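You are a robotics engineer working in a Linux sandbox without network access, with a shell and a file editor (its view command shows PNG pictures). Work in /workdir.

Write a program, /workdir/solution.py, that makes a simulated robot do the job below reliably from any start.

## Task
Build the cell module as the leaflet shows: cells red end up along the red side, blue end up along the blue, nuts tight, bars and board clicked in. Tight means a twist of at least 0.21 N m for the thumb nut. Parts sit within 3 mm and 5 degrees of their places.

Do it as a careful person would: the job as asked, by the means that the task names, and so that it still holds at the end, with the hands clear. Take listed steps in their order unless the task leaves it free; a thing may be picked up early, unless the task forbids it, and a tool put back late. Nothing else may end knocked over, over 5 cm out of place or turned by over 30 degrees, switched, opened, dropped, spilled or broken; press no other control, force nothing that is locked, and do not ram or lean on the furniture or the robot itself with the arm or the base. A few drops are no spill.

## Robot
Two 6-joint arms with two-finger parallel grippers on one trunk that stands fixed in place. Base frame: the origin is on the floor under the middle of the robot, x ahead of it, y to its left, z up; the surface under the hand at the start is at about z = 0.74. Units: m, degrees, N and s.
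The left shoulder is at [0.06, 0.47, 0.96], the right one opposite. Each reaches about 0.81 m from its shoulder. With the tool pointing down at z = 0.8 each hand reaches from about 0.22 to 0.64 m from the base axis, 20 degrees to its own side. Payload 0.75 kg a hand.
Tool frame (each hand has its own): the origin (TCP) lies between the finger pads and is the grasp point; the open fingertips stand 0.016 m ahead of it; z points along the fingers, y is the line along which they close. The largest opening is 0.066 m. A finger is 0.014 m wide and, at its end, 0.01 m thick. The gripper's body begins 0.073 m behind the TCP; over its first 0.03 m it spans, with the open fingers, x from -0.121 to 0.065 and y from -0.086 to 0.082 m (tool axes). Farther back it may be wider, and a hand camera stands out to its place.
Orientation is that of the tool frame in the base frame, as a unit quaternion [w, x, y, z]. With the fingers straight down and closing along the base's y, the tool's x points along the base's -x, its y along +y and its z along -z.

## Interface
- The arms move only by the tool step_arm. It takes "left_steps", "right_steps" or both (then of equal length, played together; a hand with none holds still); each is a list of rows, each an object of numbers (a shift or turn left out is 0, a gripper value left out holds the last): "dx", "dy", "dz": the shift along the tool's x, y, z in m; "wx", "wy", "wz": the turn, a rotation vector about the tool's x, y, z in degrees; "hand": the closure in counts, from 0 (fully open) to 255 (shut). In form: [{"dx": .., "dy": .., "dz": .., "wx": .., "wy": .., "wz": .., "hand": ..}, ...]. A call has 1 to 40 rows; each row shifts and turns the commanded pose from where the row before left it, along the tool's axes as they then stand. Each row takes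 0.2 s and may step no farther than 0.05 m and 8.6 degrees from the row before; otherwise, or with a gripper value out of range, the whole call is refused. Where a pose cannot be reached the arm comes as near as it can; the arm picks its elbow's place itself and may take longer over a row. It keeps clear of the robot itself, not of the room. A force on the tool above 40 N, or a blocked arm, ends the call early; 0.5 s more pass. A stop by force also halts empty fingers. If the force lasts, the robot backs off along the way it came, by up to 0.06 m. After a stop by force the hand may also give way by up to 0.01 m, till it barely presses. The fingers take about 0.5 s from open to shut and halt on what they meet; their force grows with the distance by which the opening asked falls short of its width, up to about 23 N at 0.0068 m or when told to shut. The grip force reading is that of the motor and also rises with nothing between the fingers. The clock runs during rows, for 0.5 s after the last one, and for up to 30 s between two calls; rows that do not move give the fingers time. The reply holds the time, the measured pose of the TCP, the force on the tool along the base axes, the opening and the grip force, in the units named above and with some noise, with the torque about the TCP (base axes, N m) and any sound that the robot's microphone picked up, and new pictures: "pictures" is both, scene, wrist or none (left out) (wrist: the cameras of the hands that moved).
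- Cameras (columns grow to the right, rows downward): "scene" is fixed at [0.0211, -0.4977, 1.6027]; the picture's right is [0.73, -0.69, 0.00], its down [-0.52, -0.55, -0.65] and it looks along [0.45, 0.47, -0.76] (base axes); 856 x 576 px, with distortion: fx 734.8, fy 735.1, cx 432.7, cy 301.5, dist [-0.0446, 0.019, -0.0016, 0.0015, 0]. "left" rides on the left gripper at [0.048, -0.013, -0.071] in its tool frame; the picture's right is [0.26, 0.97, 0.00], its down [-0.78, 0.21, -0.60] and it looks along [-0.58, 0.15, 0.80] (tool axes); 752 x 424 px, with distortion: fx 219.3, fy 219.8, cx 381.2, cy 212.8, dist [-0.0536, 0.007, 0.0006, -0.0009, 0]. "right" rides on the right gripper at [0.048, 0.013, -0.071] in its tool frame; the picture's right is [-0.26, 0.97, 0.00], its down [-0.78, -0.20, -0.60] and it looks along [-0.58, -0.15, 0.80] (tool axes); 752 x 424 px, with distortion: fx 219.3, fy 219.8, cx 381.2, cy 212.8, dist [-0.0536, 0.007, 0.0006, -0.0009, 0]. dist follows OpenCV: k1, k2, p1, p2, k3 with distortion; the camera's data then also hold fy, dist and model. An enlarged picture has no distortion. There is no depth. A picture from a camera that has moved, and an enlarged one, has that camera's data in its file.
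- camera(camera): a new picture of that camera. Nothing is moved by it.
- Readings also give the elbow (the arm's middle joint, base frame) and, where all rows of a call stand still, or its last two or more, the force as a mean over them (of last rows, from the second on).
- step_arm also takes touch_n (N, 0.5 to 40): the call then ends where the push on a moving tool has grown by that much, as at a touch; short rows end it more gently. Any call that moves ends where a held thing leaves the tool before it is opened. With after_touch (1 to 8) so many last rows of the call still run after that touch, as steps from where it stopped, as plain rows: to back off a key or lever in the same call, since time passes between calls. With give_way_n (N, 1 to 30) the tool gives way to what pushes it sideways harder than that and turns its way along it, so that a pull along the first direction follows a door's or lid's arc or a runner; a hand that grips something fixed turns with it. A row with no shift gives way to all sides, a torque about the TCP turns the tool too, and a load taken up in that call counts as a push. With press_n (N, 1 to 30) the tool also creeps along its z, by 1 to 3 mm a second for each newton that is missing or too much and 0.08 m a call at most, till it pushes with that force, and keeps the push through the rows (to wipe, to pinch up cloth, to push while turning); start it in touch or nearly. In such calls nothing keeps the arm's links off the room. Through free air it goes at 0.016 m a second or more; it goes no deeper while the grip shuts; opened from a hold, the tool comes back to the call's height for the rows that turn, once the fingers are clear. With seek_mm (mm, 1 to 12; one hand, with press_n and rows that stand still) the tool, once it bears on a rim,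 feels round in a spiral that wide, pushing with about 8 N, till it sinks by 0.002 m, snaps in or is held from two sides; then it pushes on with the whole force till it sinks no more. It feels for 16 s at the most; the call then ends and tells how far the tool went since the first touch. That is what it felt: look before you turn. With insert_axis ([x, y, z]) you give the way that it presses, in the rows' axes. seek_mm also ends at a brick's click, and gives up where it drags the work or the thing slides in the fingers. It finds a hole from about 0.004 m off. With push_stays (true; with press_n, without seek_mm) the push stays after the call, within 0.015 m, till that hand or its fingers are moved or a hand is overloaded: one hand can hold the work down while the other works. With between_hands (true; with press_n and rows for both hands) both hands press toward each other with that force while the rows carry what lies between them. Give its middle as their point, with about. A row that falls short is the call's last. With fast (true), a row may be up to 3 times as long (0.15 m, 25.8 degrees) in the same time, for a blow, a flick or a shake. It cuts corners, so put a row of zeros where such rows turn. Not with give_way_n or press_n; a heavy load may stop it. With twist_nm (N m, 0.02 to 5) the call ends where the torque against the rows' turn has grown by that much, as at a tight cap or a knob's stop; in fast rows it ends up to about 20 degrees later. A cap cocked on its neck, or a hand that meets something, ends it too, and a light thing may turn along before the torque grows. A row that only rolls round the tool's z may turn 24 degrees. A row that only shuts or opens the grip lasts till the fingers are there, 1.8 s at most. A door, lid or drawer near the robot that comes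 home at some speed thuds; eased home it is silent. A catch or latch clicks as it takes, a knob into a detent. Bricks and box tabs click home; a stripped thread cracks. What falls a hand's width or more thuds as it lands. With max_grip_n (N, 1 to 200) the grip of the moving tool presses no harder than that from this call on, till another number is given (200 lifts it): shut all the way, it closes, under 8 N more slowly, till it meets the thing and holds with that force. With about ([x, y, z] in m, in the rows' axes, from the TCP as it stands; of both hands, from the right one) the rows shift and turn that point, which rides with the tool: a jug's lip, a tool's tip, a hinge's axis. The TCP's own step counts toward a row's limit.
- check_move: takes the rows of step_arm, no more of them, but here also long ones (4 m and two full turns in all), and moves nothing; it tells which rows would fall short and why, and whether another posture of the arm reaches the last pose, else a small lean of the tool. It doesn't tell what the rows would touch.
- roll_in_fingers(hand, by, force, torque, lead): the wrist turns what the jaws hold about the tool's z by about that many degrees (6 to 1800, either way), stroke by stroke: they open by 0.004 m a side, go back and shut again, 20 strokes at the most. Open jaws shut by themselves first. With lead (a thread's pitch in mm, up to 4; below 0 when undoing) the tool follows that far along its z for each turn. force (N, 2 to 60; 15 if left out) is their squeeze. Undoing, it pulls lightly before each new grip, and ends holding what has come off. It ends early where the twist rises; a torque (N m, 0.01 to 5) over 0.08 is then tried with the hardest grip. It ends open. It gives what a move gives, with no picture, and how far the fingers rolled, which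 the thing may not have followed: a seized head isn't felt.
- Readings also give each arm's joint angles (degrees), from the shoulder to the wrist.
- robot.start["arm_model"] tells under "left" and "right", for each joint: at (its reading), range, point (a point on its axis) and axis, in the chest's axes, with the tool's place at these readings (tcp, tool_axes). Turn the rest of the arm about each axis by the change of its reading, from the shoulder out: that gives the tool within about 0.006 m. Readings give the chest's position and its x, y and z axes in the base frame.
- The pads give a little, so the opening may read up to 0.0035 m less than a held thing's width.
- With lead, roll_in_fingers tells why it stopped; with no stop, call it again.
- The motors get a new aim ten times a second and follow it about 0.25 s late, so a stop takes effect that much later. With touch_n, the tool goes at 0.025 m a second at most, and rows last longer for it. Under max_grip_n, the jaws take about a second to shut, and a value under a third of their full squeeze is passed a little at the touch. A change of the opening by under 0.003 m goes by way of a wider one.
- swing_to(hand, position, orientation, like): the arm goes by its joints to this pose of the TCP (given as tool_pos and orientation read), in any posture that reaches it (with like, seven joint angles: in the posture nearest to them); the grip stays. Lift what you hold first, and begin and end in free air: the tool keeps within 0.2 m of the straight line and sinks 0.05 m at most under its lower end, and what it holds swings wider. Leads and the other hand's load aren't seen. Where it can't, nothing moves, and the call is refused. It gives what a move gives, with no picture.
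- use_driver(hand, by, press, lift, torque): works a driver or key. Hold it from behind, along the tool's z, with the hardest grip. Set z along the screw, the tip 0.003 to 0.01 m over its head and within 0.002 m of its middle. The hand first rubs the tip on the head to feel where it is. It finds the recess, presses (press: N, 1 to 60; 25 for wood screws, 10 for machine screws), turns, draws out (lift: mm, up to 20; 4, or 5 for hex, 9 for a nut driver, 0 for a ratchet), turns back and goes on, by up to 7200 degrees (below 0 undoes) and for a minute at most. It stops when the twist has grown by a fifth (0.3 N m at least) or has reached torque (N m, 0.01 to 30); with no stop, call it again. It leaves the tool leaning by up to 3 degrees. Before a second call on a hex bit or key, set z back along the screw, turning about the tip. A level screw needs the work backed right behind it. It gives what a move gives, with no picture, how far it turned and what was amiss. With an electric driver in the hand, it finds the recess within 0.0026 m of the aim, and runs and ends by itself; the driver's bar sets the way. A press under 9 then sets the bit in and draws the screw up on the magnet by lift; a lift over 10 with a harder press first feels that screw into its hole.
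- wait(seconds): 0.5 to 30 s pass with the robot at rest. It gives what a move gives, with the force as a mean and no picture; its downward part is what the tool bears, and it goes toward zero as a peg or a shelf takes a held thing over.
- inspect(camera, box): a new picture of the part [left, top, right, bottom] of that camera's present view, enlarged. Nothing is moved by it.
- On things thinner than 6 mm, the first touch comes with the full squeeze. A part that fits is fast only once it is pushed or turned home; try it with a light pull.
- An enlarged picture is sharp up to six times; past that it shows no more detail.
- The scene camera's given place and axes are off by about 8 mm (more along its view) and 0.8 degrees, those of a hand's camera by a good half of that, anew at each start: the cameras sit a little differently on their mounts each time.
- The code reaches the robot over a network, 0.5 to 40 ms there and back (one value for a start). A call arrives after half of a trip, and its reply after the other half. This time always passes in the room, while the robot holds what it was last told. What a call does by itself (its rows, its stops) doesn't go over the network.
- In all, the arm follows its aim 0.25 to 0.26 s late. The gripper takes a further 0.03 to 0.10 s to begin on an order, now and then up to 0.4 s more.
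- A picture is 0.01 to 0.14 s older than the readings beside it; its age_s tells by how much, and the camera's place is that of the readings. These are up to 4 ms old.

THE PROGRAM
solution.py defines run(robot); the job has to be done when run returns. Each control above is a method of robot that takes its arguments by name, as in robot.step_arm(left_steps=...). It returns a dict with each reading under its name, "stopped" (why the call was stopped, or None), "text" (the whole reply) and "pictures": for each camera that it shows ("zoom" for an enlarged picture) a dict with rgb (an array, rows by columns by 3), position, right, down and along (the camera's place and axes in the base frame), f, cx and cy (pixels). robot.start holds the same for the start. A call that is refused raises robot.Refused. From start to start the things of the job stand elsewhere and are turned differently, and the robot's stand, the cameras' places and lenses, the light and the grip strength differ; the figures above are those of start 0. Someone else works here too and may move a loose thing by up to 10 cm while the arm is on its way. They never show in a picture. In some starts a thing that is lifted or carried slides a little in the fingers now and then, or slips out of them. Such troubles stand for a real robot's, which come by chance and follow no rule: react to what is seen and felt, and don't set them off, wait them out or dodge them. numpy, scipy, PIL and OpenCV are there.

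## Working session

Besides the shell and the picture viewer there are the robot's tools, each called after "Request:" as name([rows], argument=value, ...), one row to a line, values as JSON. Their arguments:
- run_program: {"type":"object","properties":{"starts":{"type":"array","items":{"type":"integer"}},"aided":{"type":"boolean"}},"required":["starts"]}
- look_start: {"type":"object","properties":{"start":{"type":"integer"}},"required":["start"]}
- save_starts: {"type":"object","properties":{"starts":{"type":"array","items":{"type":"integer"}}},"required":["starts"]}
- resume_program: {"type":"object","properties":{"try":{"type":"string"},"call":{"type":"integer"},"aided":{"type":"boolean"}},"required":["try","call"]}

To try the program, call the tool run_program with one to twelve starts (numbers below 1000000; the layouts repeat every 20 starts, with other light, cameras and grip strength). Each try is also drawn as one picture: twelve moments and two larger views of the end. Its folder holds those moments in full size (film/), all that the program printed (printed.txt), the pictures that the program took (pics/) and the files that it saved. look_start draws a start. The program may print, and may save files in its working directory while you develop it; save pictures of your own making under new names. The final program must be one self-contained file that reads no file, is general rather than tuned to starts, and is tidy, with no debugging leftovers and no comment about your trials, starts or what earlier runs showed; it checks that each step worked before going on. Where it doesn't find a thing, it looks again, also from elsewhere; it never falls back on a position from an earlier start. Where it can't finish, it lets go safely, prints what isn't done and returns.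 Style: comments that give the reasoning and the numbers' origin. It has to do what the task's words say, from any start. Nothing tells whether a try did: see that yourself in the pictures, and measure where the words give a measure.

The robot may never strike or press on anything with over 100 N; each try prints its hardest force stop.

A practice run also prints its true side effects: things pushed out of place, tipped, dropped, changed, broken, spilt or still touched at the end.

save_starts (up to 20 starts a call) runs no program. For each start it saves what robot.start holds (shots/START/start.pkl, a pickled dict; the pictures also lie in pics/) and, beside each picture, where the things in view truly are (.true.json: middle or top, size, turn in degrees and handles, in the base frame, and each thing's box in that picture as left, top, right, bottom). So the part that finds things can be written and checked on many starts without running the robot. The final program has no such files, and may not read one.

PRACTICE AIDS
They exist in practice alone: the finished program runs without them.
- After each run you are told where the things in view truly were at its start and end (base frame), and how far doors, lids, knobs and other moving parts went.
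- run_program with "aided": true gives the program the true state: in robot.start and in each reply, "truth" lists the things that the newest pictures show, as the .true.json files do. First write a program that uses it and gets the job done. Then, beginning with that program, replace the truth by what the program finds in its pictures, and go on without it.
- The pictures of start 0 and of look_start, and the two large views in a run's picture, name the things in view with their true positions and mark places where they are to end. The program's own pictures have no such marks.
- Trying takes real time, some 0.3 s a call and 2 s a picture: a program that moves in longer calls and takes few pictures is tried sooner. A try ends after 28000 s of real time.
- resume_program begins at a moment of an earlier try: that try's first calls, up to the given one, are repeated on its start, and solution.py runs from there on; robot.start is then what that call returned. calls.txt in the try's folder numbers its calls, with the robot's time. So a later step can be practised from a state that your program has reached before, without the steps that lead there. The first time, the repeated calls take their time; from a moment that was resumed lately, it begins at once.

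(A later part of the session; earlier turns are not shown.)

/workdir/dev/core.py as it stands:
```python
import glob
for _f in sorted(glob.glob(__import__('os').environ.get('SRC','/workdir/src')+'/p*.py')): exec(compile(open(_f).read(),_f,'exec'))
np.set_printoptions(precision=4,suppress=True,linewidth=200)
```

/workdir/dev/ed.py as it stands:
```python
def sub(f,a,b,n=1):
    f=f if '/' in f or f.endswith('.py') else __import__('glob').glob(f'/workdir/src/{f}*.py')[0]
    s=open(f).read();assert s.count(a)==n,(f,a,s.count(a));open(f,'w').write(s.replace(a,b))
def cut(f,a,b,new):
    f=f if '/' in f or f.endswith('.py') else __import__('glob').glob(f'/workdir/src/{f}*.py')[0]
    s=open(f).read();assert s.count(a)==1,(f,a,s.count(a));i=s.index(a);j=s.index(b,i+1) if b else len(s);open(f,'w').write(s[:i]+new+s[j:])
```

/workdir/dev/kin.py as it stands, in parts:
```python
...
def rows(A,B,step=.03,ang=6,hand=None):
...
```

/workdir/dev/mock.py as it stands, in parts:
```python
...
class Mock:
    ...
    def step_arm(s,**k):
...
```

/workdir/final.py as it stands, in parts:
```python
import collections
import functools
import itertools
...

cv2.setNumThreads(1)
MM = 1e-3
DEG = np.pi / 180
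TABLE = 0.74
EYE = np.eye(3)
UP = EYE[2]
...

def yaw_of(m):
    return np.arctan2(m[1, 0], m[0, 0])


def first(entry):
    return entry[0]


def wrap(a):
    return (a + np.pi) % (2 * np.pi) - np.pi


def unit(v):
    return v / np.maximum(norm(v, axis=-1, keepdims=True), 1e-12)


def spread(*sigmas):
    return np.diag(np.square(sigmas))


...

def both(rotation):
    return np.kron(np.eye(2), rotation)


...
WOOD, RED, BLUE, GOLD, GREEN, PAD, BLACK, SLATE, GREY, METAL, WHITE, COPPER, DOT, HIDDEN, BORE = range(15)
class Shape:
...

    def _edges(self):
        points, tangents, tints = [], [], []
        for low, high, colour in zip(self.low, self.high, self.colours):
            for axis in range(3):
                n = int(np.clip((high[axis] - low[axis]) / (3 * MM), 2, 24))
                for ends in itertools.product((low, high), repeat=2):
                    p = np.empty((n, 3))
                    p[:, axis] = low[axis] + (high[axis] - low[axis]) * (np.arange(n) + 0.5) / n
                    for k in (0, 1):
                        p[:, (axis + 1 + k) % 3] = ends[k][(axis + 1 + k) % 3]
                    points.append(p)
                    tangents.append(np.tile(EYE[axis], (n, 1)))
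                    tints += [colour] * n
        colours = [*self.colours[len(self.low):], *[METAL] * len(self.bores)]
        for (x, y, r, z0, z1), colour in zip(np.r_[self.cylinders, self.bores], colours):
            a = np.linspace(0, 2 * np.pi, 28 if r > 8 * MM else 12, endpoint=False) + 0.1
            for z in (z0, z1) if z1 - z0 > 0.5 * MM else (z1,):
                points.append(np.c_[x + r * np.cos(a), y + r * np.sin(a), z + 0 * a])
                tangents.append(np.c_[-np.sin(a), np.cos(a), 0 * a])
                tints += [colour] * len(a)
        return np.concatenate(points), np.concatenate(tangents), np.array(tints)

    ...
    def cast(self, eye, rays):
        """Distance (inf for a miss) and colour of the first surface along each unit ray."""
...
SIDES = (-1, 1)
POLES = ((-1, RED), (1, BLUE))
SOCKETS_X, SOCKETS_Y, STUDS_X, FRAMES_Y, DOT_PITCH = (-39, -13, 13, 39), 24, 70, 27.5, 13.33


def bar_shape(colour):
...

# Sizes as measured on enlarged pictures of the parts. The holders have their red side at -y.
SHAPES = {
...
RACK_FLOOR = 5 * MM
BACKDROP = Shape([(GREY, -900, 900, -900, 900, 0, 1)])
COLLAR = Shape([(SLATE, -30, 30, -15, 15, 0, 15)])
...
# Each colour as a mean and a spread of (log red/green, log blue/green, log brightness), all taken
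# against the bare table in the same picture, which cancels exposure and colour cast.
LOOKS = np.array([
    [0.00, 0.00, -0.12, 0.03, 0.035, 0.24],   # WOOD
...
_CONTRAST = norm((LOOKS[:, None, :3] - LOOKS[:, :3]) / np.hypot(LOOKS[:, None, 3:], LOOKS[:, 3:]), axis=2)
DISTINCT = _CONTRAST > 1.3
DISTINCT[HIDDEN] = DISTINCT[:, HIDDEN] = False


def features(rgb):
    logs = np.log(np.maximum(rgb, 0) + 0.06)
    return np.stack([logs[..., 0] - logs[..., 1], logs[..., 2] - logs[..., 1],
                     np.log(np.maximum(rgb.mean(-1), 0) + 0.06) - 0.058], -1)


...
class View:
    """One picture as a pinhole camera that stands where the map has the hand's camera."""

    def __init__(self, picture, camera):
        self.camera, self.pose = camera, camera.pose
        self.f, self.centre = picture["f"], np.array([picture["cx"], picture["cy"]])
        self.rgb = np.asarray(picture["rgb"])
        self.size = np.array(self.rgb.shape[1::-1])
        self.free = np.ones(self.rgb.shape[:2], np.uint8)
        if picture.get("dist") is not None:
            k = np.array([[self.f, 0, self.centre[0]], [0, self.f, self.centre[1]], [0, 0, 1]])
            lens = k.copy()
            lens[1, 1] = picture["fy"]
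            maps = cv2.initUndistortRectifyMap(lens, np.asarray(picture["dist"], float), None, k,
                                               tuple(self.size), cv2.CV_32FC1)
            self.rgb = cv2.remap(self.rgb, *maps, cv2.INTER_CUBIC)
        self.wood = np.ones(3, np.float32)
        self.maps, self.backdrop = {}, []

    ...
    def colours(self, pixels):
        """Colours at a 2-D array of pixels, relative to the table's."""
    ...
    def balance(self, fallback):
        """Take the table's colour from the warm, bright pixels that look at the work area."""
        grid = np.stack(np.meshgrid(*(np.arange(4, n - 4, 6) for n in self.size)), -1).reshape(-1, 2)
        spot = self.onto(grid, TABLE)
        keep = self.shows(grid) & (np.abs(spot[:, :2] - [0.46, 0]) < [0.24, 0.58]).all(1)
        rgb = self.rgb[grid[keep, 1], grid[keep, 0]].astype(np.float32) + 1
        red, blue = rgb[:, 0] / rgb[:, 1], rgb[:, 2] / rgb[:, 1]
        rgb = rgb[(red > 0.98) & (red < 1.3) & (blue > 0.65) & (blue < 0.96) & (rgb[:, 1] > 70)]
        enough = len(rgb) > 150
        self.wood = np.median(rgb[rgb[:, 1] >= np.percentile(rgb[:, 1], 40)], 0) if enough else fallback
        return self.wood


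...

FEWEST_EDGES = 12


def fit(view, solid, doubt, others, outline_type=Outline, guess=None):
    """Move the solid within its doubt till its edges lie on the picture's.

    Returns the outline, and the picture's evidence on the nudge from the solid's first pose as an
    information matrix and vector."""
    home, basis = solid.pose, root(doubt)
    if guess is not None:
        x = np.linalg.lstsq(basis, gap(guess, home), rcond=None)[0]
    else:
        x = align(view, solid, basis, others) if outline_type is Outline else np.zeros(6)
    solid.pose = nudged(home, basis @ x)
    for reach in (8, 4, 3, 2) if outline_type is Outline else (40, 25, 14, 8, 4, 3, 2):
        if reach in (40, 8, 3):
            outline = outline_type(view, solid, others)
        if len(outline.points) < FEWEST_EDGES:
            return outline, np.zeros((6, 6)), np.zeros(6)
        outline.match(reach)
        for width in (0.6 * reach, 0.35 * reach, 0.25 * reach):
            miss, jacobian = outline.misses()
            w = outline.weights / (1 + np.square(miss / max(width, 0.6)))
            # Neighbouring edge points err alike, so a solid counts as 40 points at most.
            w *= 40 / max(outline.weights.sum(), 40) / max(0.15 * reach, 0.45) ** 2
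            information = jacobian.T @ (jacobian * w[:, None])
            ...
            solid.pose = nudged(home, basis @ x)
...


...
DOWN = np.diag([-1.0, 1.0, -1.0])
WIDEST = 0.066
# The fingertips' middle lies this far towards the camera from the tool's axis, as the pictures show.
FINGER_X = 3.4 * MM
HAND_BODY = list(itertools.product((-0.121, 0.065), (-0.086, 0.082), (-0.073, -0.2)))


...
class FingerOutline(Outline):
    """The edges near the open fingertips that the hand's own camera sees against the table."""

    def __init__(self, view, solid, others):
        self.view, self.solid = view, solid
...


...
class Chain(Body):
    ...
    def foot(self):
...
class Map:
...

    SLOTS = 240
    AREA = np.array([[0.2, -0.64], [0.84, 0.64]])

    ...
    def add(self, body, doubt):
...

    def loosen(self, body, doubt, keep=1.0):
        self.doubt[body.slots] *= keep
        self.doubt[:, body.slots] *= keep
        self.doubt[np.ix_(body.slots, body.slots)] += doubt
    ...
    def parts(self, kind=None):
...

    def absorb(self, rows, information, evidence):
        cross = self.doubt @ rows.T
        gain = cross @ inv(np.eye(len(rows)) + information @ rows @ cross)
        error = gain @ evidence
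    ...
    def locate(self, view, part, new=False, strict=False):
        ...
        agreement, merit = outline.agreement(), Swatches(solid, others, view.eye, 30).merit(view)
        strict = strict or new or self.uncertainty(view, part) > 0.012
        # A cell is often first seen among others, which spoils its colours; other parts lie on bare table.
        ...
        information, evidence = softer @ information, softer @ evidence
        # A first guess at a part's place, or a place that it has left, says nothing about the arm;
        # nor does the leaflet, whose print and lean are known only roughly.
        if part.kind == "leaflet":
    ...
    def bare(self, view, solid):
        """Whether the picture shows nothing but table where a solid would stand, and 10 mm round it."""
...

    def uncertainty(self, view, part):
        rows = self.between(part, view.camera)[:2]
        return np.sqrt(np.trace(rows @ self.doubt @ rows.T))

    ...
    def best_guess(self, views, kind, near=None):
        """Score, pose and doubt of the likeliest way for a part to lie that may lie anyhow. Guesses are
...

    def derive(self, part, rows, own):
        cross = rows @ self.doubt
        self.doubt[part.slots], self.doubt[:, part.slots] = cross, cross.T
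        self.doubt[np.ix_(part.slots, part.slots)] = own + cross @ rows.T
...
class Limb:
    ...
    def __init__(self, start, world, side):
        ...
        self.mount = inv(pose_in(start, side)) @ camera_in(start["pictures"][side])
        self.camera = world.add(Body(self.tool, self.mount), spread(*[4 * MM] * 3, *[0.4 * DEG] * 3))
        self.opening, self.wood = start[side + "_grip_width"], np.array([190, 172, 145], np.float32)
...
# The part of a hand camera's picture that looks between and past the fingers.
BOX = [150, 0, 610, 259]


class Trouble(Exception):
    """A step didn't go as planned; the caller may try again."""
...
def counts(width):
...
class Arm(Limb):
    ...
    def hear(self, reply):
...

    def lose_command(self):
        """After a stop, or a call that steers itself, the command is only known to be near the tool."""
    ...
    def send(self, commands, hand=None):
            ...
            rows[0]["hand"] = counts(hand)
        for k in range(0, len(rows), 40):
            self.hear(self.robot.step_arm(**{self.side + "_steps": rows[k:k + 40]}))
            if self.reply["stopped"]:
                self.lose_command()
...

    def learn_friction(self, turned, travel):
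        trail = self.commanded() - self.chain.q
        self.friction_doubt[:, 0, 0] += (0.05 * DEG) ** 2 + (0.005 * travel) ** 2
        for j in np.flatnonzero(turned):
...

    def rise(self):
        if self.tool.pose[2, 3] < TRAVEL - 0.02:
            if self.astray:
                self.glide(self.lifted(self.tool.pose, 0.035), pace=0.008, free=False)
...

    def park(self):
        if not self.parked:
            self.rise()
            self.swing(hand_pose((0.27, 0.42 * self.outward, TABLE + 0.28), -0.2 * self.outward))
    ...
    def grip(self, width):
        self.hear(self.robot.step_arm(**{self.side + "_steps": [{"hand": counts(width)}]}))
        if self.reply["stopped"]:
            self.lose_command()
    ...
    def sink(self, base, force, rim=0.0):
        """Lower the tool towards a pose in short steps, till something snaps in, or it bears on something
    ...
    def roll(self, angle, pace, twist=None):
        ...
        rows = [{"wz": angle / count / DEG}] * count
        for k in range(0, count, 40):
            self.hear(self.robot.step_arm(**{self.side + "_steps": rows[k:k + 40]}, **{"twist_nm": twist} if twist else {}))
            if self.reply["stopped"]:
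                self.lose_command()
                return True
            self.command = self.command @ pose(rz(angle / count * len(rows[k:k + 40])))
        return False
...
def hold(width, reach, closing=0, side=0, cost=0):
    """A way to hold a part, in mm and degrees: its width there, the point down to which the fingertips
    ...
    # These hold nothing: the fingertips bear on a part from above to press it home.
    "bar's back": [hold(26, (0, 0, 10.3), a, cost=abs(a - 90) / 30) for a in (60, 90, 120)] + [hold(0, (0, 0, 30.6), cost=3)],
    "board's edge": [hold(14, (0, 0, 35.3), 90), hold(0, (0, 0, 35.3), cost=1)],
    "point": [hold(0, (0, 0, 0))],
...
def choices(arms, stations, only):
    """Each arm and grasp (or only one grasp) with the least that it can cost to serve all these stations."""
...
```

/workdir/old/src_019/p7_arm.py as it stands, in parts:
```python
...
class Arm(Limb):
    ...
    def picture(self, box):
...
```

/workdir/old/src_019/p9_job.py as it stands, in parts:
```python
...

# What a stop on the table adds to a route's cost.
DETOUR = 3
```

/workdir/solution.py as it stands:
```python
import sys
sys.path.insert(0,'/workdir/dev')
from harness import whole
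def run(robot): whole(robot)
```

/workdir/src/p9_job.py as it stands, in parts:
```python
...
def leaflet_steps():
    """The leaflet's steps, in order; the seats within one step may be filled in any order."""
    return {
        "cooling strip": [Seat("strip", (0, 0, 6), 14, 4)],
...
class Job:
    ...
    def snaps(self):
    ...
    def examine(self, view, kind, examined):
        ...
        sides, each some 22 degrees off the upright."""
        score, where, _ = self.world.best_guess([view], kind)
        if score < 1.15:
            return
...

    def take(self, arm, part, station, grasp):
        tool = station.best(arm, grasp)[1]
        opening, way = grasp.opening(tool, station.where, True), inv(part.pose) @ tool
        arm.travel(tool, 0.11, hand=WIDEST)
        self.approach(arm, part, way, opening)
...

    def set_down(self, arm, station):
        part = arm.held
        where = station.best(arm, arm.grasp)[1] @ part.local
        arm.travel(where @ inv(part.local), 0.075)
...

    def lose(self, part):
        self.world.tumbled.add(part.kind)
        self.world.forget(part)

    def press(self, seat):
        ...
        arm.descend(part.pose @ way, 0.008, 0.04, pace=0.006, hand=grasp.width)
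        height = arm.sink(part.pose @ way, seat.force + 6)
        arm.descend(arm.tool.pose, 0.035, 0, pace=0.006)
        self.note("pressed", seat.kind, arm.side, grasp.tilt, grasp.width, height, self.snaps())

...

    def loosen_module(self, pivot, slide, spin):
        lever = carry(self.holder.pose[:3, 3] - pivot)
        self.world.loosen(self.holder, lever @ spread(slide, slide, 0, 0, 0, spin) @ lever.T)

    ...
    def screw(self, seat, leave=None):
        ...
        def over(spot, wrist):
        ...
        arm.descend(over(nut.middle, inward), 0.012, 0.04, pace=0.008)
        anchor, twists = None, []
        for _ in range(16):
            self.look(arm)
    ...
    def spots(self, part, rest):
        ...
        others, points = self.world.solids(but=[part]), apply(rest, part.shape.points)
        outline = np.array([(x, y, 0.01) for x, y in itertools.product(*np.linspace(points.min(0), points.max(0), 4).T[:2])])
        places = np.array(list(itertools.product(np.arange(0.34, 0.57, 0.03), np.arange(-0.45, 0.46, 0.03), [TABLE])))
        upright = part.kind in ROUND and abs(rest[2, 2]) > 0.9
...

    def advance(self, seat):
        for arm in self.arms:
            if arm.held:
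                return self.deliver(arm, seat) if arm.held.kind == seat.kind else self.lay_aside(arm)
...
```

```bash
cd /workdir && cat >> dev/core.py <<'EOF'
import collections
def yaw_of(m): return np.arctan2(m[1, 0], m[0, 0])
def wrap(a): return (a + np.pi) % (2 * np.pi) - np.pi
EOF
cat > /tmp/e.py <<'EOF'
from ed import *
sub('p1','''import collections
import functools''','''"""Builds the cell module with two arms, guided by their hand cameras.

The arms read their own poses some millimetres and degrees wrong, while the parts fit with about half a
millimetre of play. So everything is placed by sight:

- Each part is a small model of boxes and cylinders, whose edges are fitted to the pictures.
- One Kalman filter (Map) holds the poses of all parts together with the errors of both arms, so that
  each picture places the parts and calibrates the arm as well.
- A planner picks hand, grasp and route for each part: straight to its seat, by way of the table where
  one grasp can't serve both ends, or from hand to hand where the part has to be turned over.
- Job follows the leaflet: strip, cells red end up, cells blue end up, top, nuts, bars, board. Each step
  is checked by sight, by the jaws' opening, by the wrist's twist or by the catches' snap, and is done
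  again if it failed. A part that was moved or has fallen is searched for.

Poses are 4 x 4 matrices in the base frame, in metres and radians unless mm or degrees are named.
A "nudge" is a small shift and turn as a vector of six, and a "doubt" is the covariance of a nudge.
"""
import functools''')
sub('p1','''cv2.setNumThreads(1)
MM''','''# The pictures are small, and the room's clock runs by processor time, so more threads would only cost.
cv2.setNumThreads(1)
MM''')
sub('p1','''TABLE = 0.74
''','''# The height of the work surface, as the task gives it.
TABLE = 0.74
''')
cut('p1','def yaw_of','def first','')
cut('p1','def wrap','def unit','')
sub('p1','''def spread(*sigmas):
''','''def spread(*sigmas):
    """The doubt with these standard deviations."""
''')
sub('p1','''def both(rotation):
''','''def both(rotation):
    """Takes both halves of a nudge to other axes."""
''')
sub('p2','''    def _edges(self):
''','''    def _edges(self):
        """Points some 3 mm apart on all edges, with their tangents and their pieces' colours."""
''')
sub('p2','''POLES = ((-1, RED), (1, BLUE))
SOCKETS_X''','''POLES = ((-1, RED), (1, BLUE))
# In mm from the module's middle: the cells' sockets, the studs and the bars' frames; and the spacing of
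# the dots on the strip's back.
SOCKETS_X''')
sub('p2','''# Sizes as measured on enlarged pictures of the parts. The''','''# All sizes are measured on enlarged pictures of the parts. The''')
sub('p2','''BACKDROP = Shape''','''# Stand-ins for the room behind a part that is held up, and for the rack or stand round a part's foot.
BACKDROP = Shape''')
sub('p3','''# against the bare table in the same picture, which cancels exposure and colour cast.
''','''# against the bare table in the same picture, which cancels exposure and colour cast. The means are
# measured on the parts; the spreads cover their lit and shaded faces.
''')
sub('p3','''DISTINCT = _CONTRAST > 1.3
''','''# An edge can be found only between colours that lie more than their spreads apart.
DISTINCT = _CONTRAST > 1.3
''')
sub('p3','''def features(rgb):
''','''def features(rgb):
    """The 0.06 keeps the grain of dark pixels from passing for colour; log(1.06) puts the table at zero."""
''')
sub('p3','''    """One picture as a pinhole camera that stands where the map has the hand's camera."""''','''    """An enlarged picture, which has no distortion, from where the map has the hand's camera."""''')
cut('p3','''        if picture.get("dist") is not None:''','''        self.wood = np.ones(3''','')
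sub('p3','''        """Take the table's colour from the warm, bright pixels that look at the work area."""
''','''        """Take the table's colour from the pixels that look at the work area and are as warm as light wood
        under any colour cast; their brighter part leaves out the shadows."""
''')
sub('p3','''FEWEST_EDGES = 12
''','''# Twice as many edge points as a pose has unknowns.
FEWEST_EDGES = 12
''')
sub('p3','''    for reach in (8, 4, 3, 2) if''','''    # The search narrows from round to round; the fingers have no rough search before it, so they start wider.
    for reach in (8, 4, 3, 2) if''')
sub('p4','''    """The edges near the open fingertips that the hand's own camera sees against the table."""

    def __init__(self, view, solid, others):''','''    """The edges near the open fingertips that the hand's own camera sees against the table. The wedges'
    slopes are measured in its pictures; nothing else can come between them and the lens."""

    def __init__(self, view, solid, _):''')
sub('p4','''WIDEST = 0.066
''','''# The largest opening and the corners of the gripper's body are the task's figures.
WIDEST = 0.066
HAND_BODY = list(itertools.product((-0.121, 0.065), (-0.086, 0.082), (-0.073, -0.2)))
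''')
sub('p4','''FINGER_X = 3.4 * MM
HAND_BODY = list(itertools.product((-0.121, 0.065), (-0.086, 0.082), (-0.073, -0.2)))
''','''FINGER_X = 3.4 * MM
''')
sub('p5','''    SLOTS = 240
    AREA''','''    # 27 unknowns for each arm and 6 for each of 19 things, with room for a few guesses on trial.
    SLOTS = 240
    # The corners (x, y) of the part of the table that is searched: its near edge, and a little over arm's length.
    AREA''')
sub('p5','''        strict = strict or new or''','''        # A part in its place agrees in some 0.8 of its edges and colours, and a wrong fit in under half.
        # The less was known of its place, the more a chance fit has to be guarded against.
        strict = strict or new or''')
sub('p5','''        # A first guess at a part's place, or a place that it has left, says nothing about the arm;
        # nor does the leaflet, whose print and lean are known only roughly.''','''        # A first guess at a part's place, or a place that it has left (by five spreads), says nothing
        # about the arm; nor does the leaflet, whose print and lean are known only roughly.''')
sub('p5','''    def uncertainty(self, view, part):
''','''    def uncertainty(self, view, part):
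        """The spread of a part's place on the table, as the camera sees it."""
''')
sub('p5','''    def derive(self, part, rows, own):
''','''    def derive(self, part, rows, own):
        """Set a part's errors to follow from the map's by these rows, with a doubt of its own on top."""
''')
sub('p5','''    def absorb(self, rows, information, evidence):
''','''    def absorb(self, rows, information, evidence):
        """The filter's update, in a form that allows for directions about which a picture tells nothing."""
''')
sub('p5','''    def loosen(self, body, doubt, keep=1.0):
''','''    def loosen(self, body, doubt, keep=1.0):
        """Add to a body's doubt, keeping only a share of its old errors."""
''')
sub('p6','''        self.camera = world.add(''','''        # The task gives a good half of 8 mm and 0.8 degrees for a hand camera's mount.
        self.camera = world.add(''')
sub('p7','''        for k in range(0, len(rows), 40):
            self.hear(self.robot.step_arm(**{self.side + "_steps": rows[k:k + 40]}))
''','''        for k in range(0, len(rows), MOST_ROWS):
            self.step(rows[k:k + MOST_ROWS])
''')
sub('p7','''    def lose_command(self):''','''    def step(self, rows, **options):
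        self.hear(self.robot.step_arm(**{self.side + "_steps": rows}, **options))

    def lose_command(self):''')
sub('p7','''        self.hear(self.robot.step_arm(**{self.side + "_steps": [{"hand": counts(width)}]}))
''','''        self.step([{"hand": counts(width)}])
''')
sub('p7','''        for k in range(0, count, 40):
            self.hear(self.robot.step_arm(**{self.side + "_steps": rows[k:k + 40]}, **{"twist_nm": twist} if twist else {}))
''','''        for k in range(0, count, MOST_ROWS):
            self.step(rows[k:k + MOST_ROWS], **{"twist_nm": twist} if twist else {})
''')
sub('p7','''len(rows[k:k + 40])))''','''len(rows[k:k + MOST_ROWS])))''')
sub('p7','''BOX = [150, 0, 610, 259]
''','''BOX = [150, 0, 610, 259]
# What step_arm takes in one call.
MOST_ROWS = 40
''')
sub('p7','''    def learn_friction(self, turned, travel):
''','''    def learn_friction(self, turned, travel):
        """A small Kalman filter for each joint; the bias drifts as the posture, and with it the load, changes."""
''')
sub('p7','''    def rise(self):
''','''    def rise(self):
        """Straight up to the height for long moves."""
''')
sub('p7','''    def park(self):
''','''    def park(self):
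        """Out of the other arm's way and view, high in front of this arm's shoulder."""
''')
sub('p8','''# What a stop on the table adds to a route's cost.
''','''# Costs only rank the choices. Their unit is a mild awkwardness, such as a hand tilted by 20 degrees or a
# joint some 10 degrees from its limit; a stop on the table counts as three of those.
''')
sub('p8','''    "bar's back": [hold(26, (0, 0, 10.3), a, cost=abs(a - 90) / 30) for a in (60, 90, 120)] + [hold(0, (0, 0, 30.6), cost=3)],
''','''    "bar's back": [*(hold(26, (0, 0, 10.3), a, cost=abs(a - 90) / 30) for a in (60, 90, 120)),
                   hold(0, (0, 0, 30.6), cost=3)],
''')
sub('p9','''        outline = np.array([(x, y, 0.01) for x, y in itertools.product(*np.linspace(points.min(0), points.max(0), 4).T[:2])])
''','''        along, across, _ = np.linspace(points.min(0), points.max(0), 4).T
        outline = np.array(list(itertools.product(along, across, [0.01])))
''')
sub('p9','''        height = arm.sink(part.pose @ way, seat.force + 6)
''','''        # With nothing in the fingers to swing, the push can be half as hard again.
        arm.sink(part.pose @ way, 1.5 * seat.force)
''')
sub('p9','''grasp.tilt, grasp.width, height, self.snaps())''','''grasp.tilt, grasp.width, self.snaps())''')
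sub('p9','''    """The leaflet's steps, in order; the seats within one step may be filled in any order."""
''','''    """The leaflet's steps, in order; the seats within one step may be filled in any order. Places and
    depths follow from the shapes. Most parts drop in and need only a touch; a catch takes about 10 N."""
''')
sub('p9','''        score, where, _ = self.world.best_guess([view], kind)
''','''        # A true fit scores some 1.8 out of 2, and less while part of it is hidden; a look-alike stays near 1.
        score, where, _ = self.world.best_guess([view], kind)
''')
sub('p9','''    def take(self, arm, part, station, grasp):
''','''    def take(self, arm, part, station, grasp):
        """Come down in stages, aiming anew from 0.11 m, where the camera sees the part with its neighbours,
        and from 0.036 m, where the fingertips are still above it."""
''')
sub('p9','''    def set_down(self, arm, station):
''','''    def set_down(self, arm, station):
        """Stand the held part on the table, if the camera shows that spot to be bare."""
''')
sub('p9','''    def lose(self, part):
''','''    def lose(self, part):
        """Give up a part's place; it will be searched for, lying in any way."""
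''')
sub('p9','''    def loosen_module(self, pivot, slide, spin):
''','''    def loosen_module(self, pivot, slide, spin):
        """The module stands loose on the table, so a hand on a stud may slide it, or spin it about that stud."""
''')
sub('p9','''    def advance(self, seat):
''','''    def advance(self, seat):
        """Do the next leg of the way that brings a part to this seat."""
''')
sub('p9','''        anchor, twists = None, []
''','''        # The 8 mm of thread take nine strokes; the others are for those that slip.
        anchor, twists = None, []
''')
EOF
PYTHONPATH=dev python /tmp/e.py && python dev/build.py && python dev/unused.py; grep -n "0\.5 \* MM\b" src/p9_job.py | head -3; dev/L 029 212 200 | grep -E "slack|done" | head -30
```

```text
2553 lines; long: []
[]
unused def run
432:        seat.part = self.let_go(arm, self.holder, local, spread(*[0.5 * MM] * 3, DEG, DEG, 0.5 * DEG))
558:            self.world.loosen(nut, spread(0, 0, 0.5 * MM, 0, 0, 0))
560 t=878 slack 7.461 (315.0 -109.5 740.1) -109.8
570 t=893 slack 6.309 (315.0 -109.8 740.0) -109.8
580 t=911 slack 5.213 (314.9 -109.9 740.0) -109.8
590 t=928 slack 4.199 (315.0 -109.8 740.0) -109.7
600 t=946 slack 3.38 (314.9 -109.9 740.0) -109.7
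610 t=963 slack 2.482 (314.9 -109.7 739.9) -109.9
620 t=978 slack 1.628 (315.0 -110.2 739.9) -109.8
630 t=994 slack 0.7893 (314.9 -110.4 739.9) -109.8
693 t=1076 slack 7.853 (315.5 -110.4 739.9) -109.8
703 t=1092 slack 6.951 (315.3 -111.1 739.9) -109.2
713 t=1108 slack 5.958 (314.9 -111.1 739.9) -109.3
723 t=1124 slack 4.996 (315.1 -111.2 739.9) -109.3
733 t=1140 slack 4.017 (315.5 -111.2 739.9) -109.1
743 t=1155 slack 3.056 (315.1 -111.1 739.9) -109
753 t=1172 slack 2.188 (315.3 -111.0 739.9) -109.1
763 t=1188 slack 1.116 (315.1 -110.7 739.9) -109.2
838 t=1259 done 0.1506 (313.6 -112.1 739.9) -108.3
844 t=1272 slack 0.2427 (313.9 -111.9 739.9) -108.5
887 t=1308 done -0.6898 (313.8 -112.3 739.9) -109.3
893 t=1320 slack 0.3305 (314.5 -112.0 739.9) -109.1
906 t=1333 done 0.305 (314.8 -111.4 739.9) -109.3
```

```bash
cd /workdir && cat > /tmp/e.py <<'EOF'
from ed import *
sub('p9','''    depths follow from the shapes. Most parts drop in and need only a touch; a catch takes about 10 N."""
''','''    depths follow from the shapes. Most parts drop in and need only a touch; those with a catch get half
    the grip's 23 N, since more would swing them between the pads."""
''')
EOF
PYTHONPATH=dev python /tmp/e.py && python dev/build.py && cp -r src old/src_030 && cd dev && CHECK=1 timeout 550 python mock.py 4 2>&1 | tail -3
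```

```text
2554 lines; long: []
[]
4 40s rows 654s low 0.1 draw_near:nut  st:>l-16 ce:>l0 ce:>l0 ce:>l0 ce:>l0 ce:>l0H>r-16(4) ce:>l0H>r0T ce:>l0 ce:>l0H>r0T ce:>l0 ce:>l8H>r0T ce:>l0 to:>r16 nu:>r0T nu:>l16T nu:>l0 nu:>r32T nu:>l0 re:>r8 bl:>r24(4) bo:>l40(9)
```

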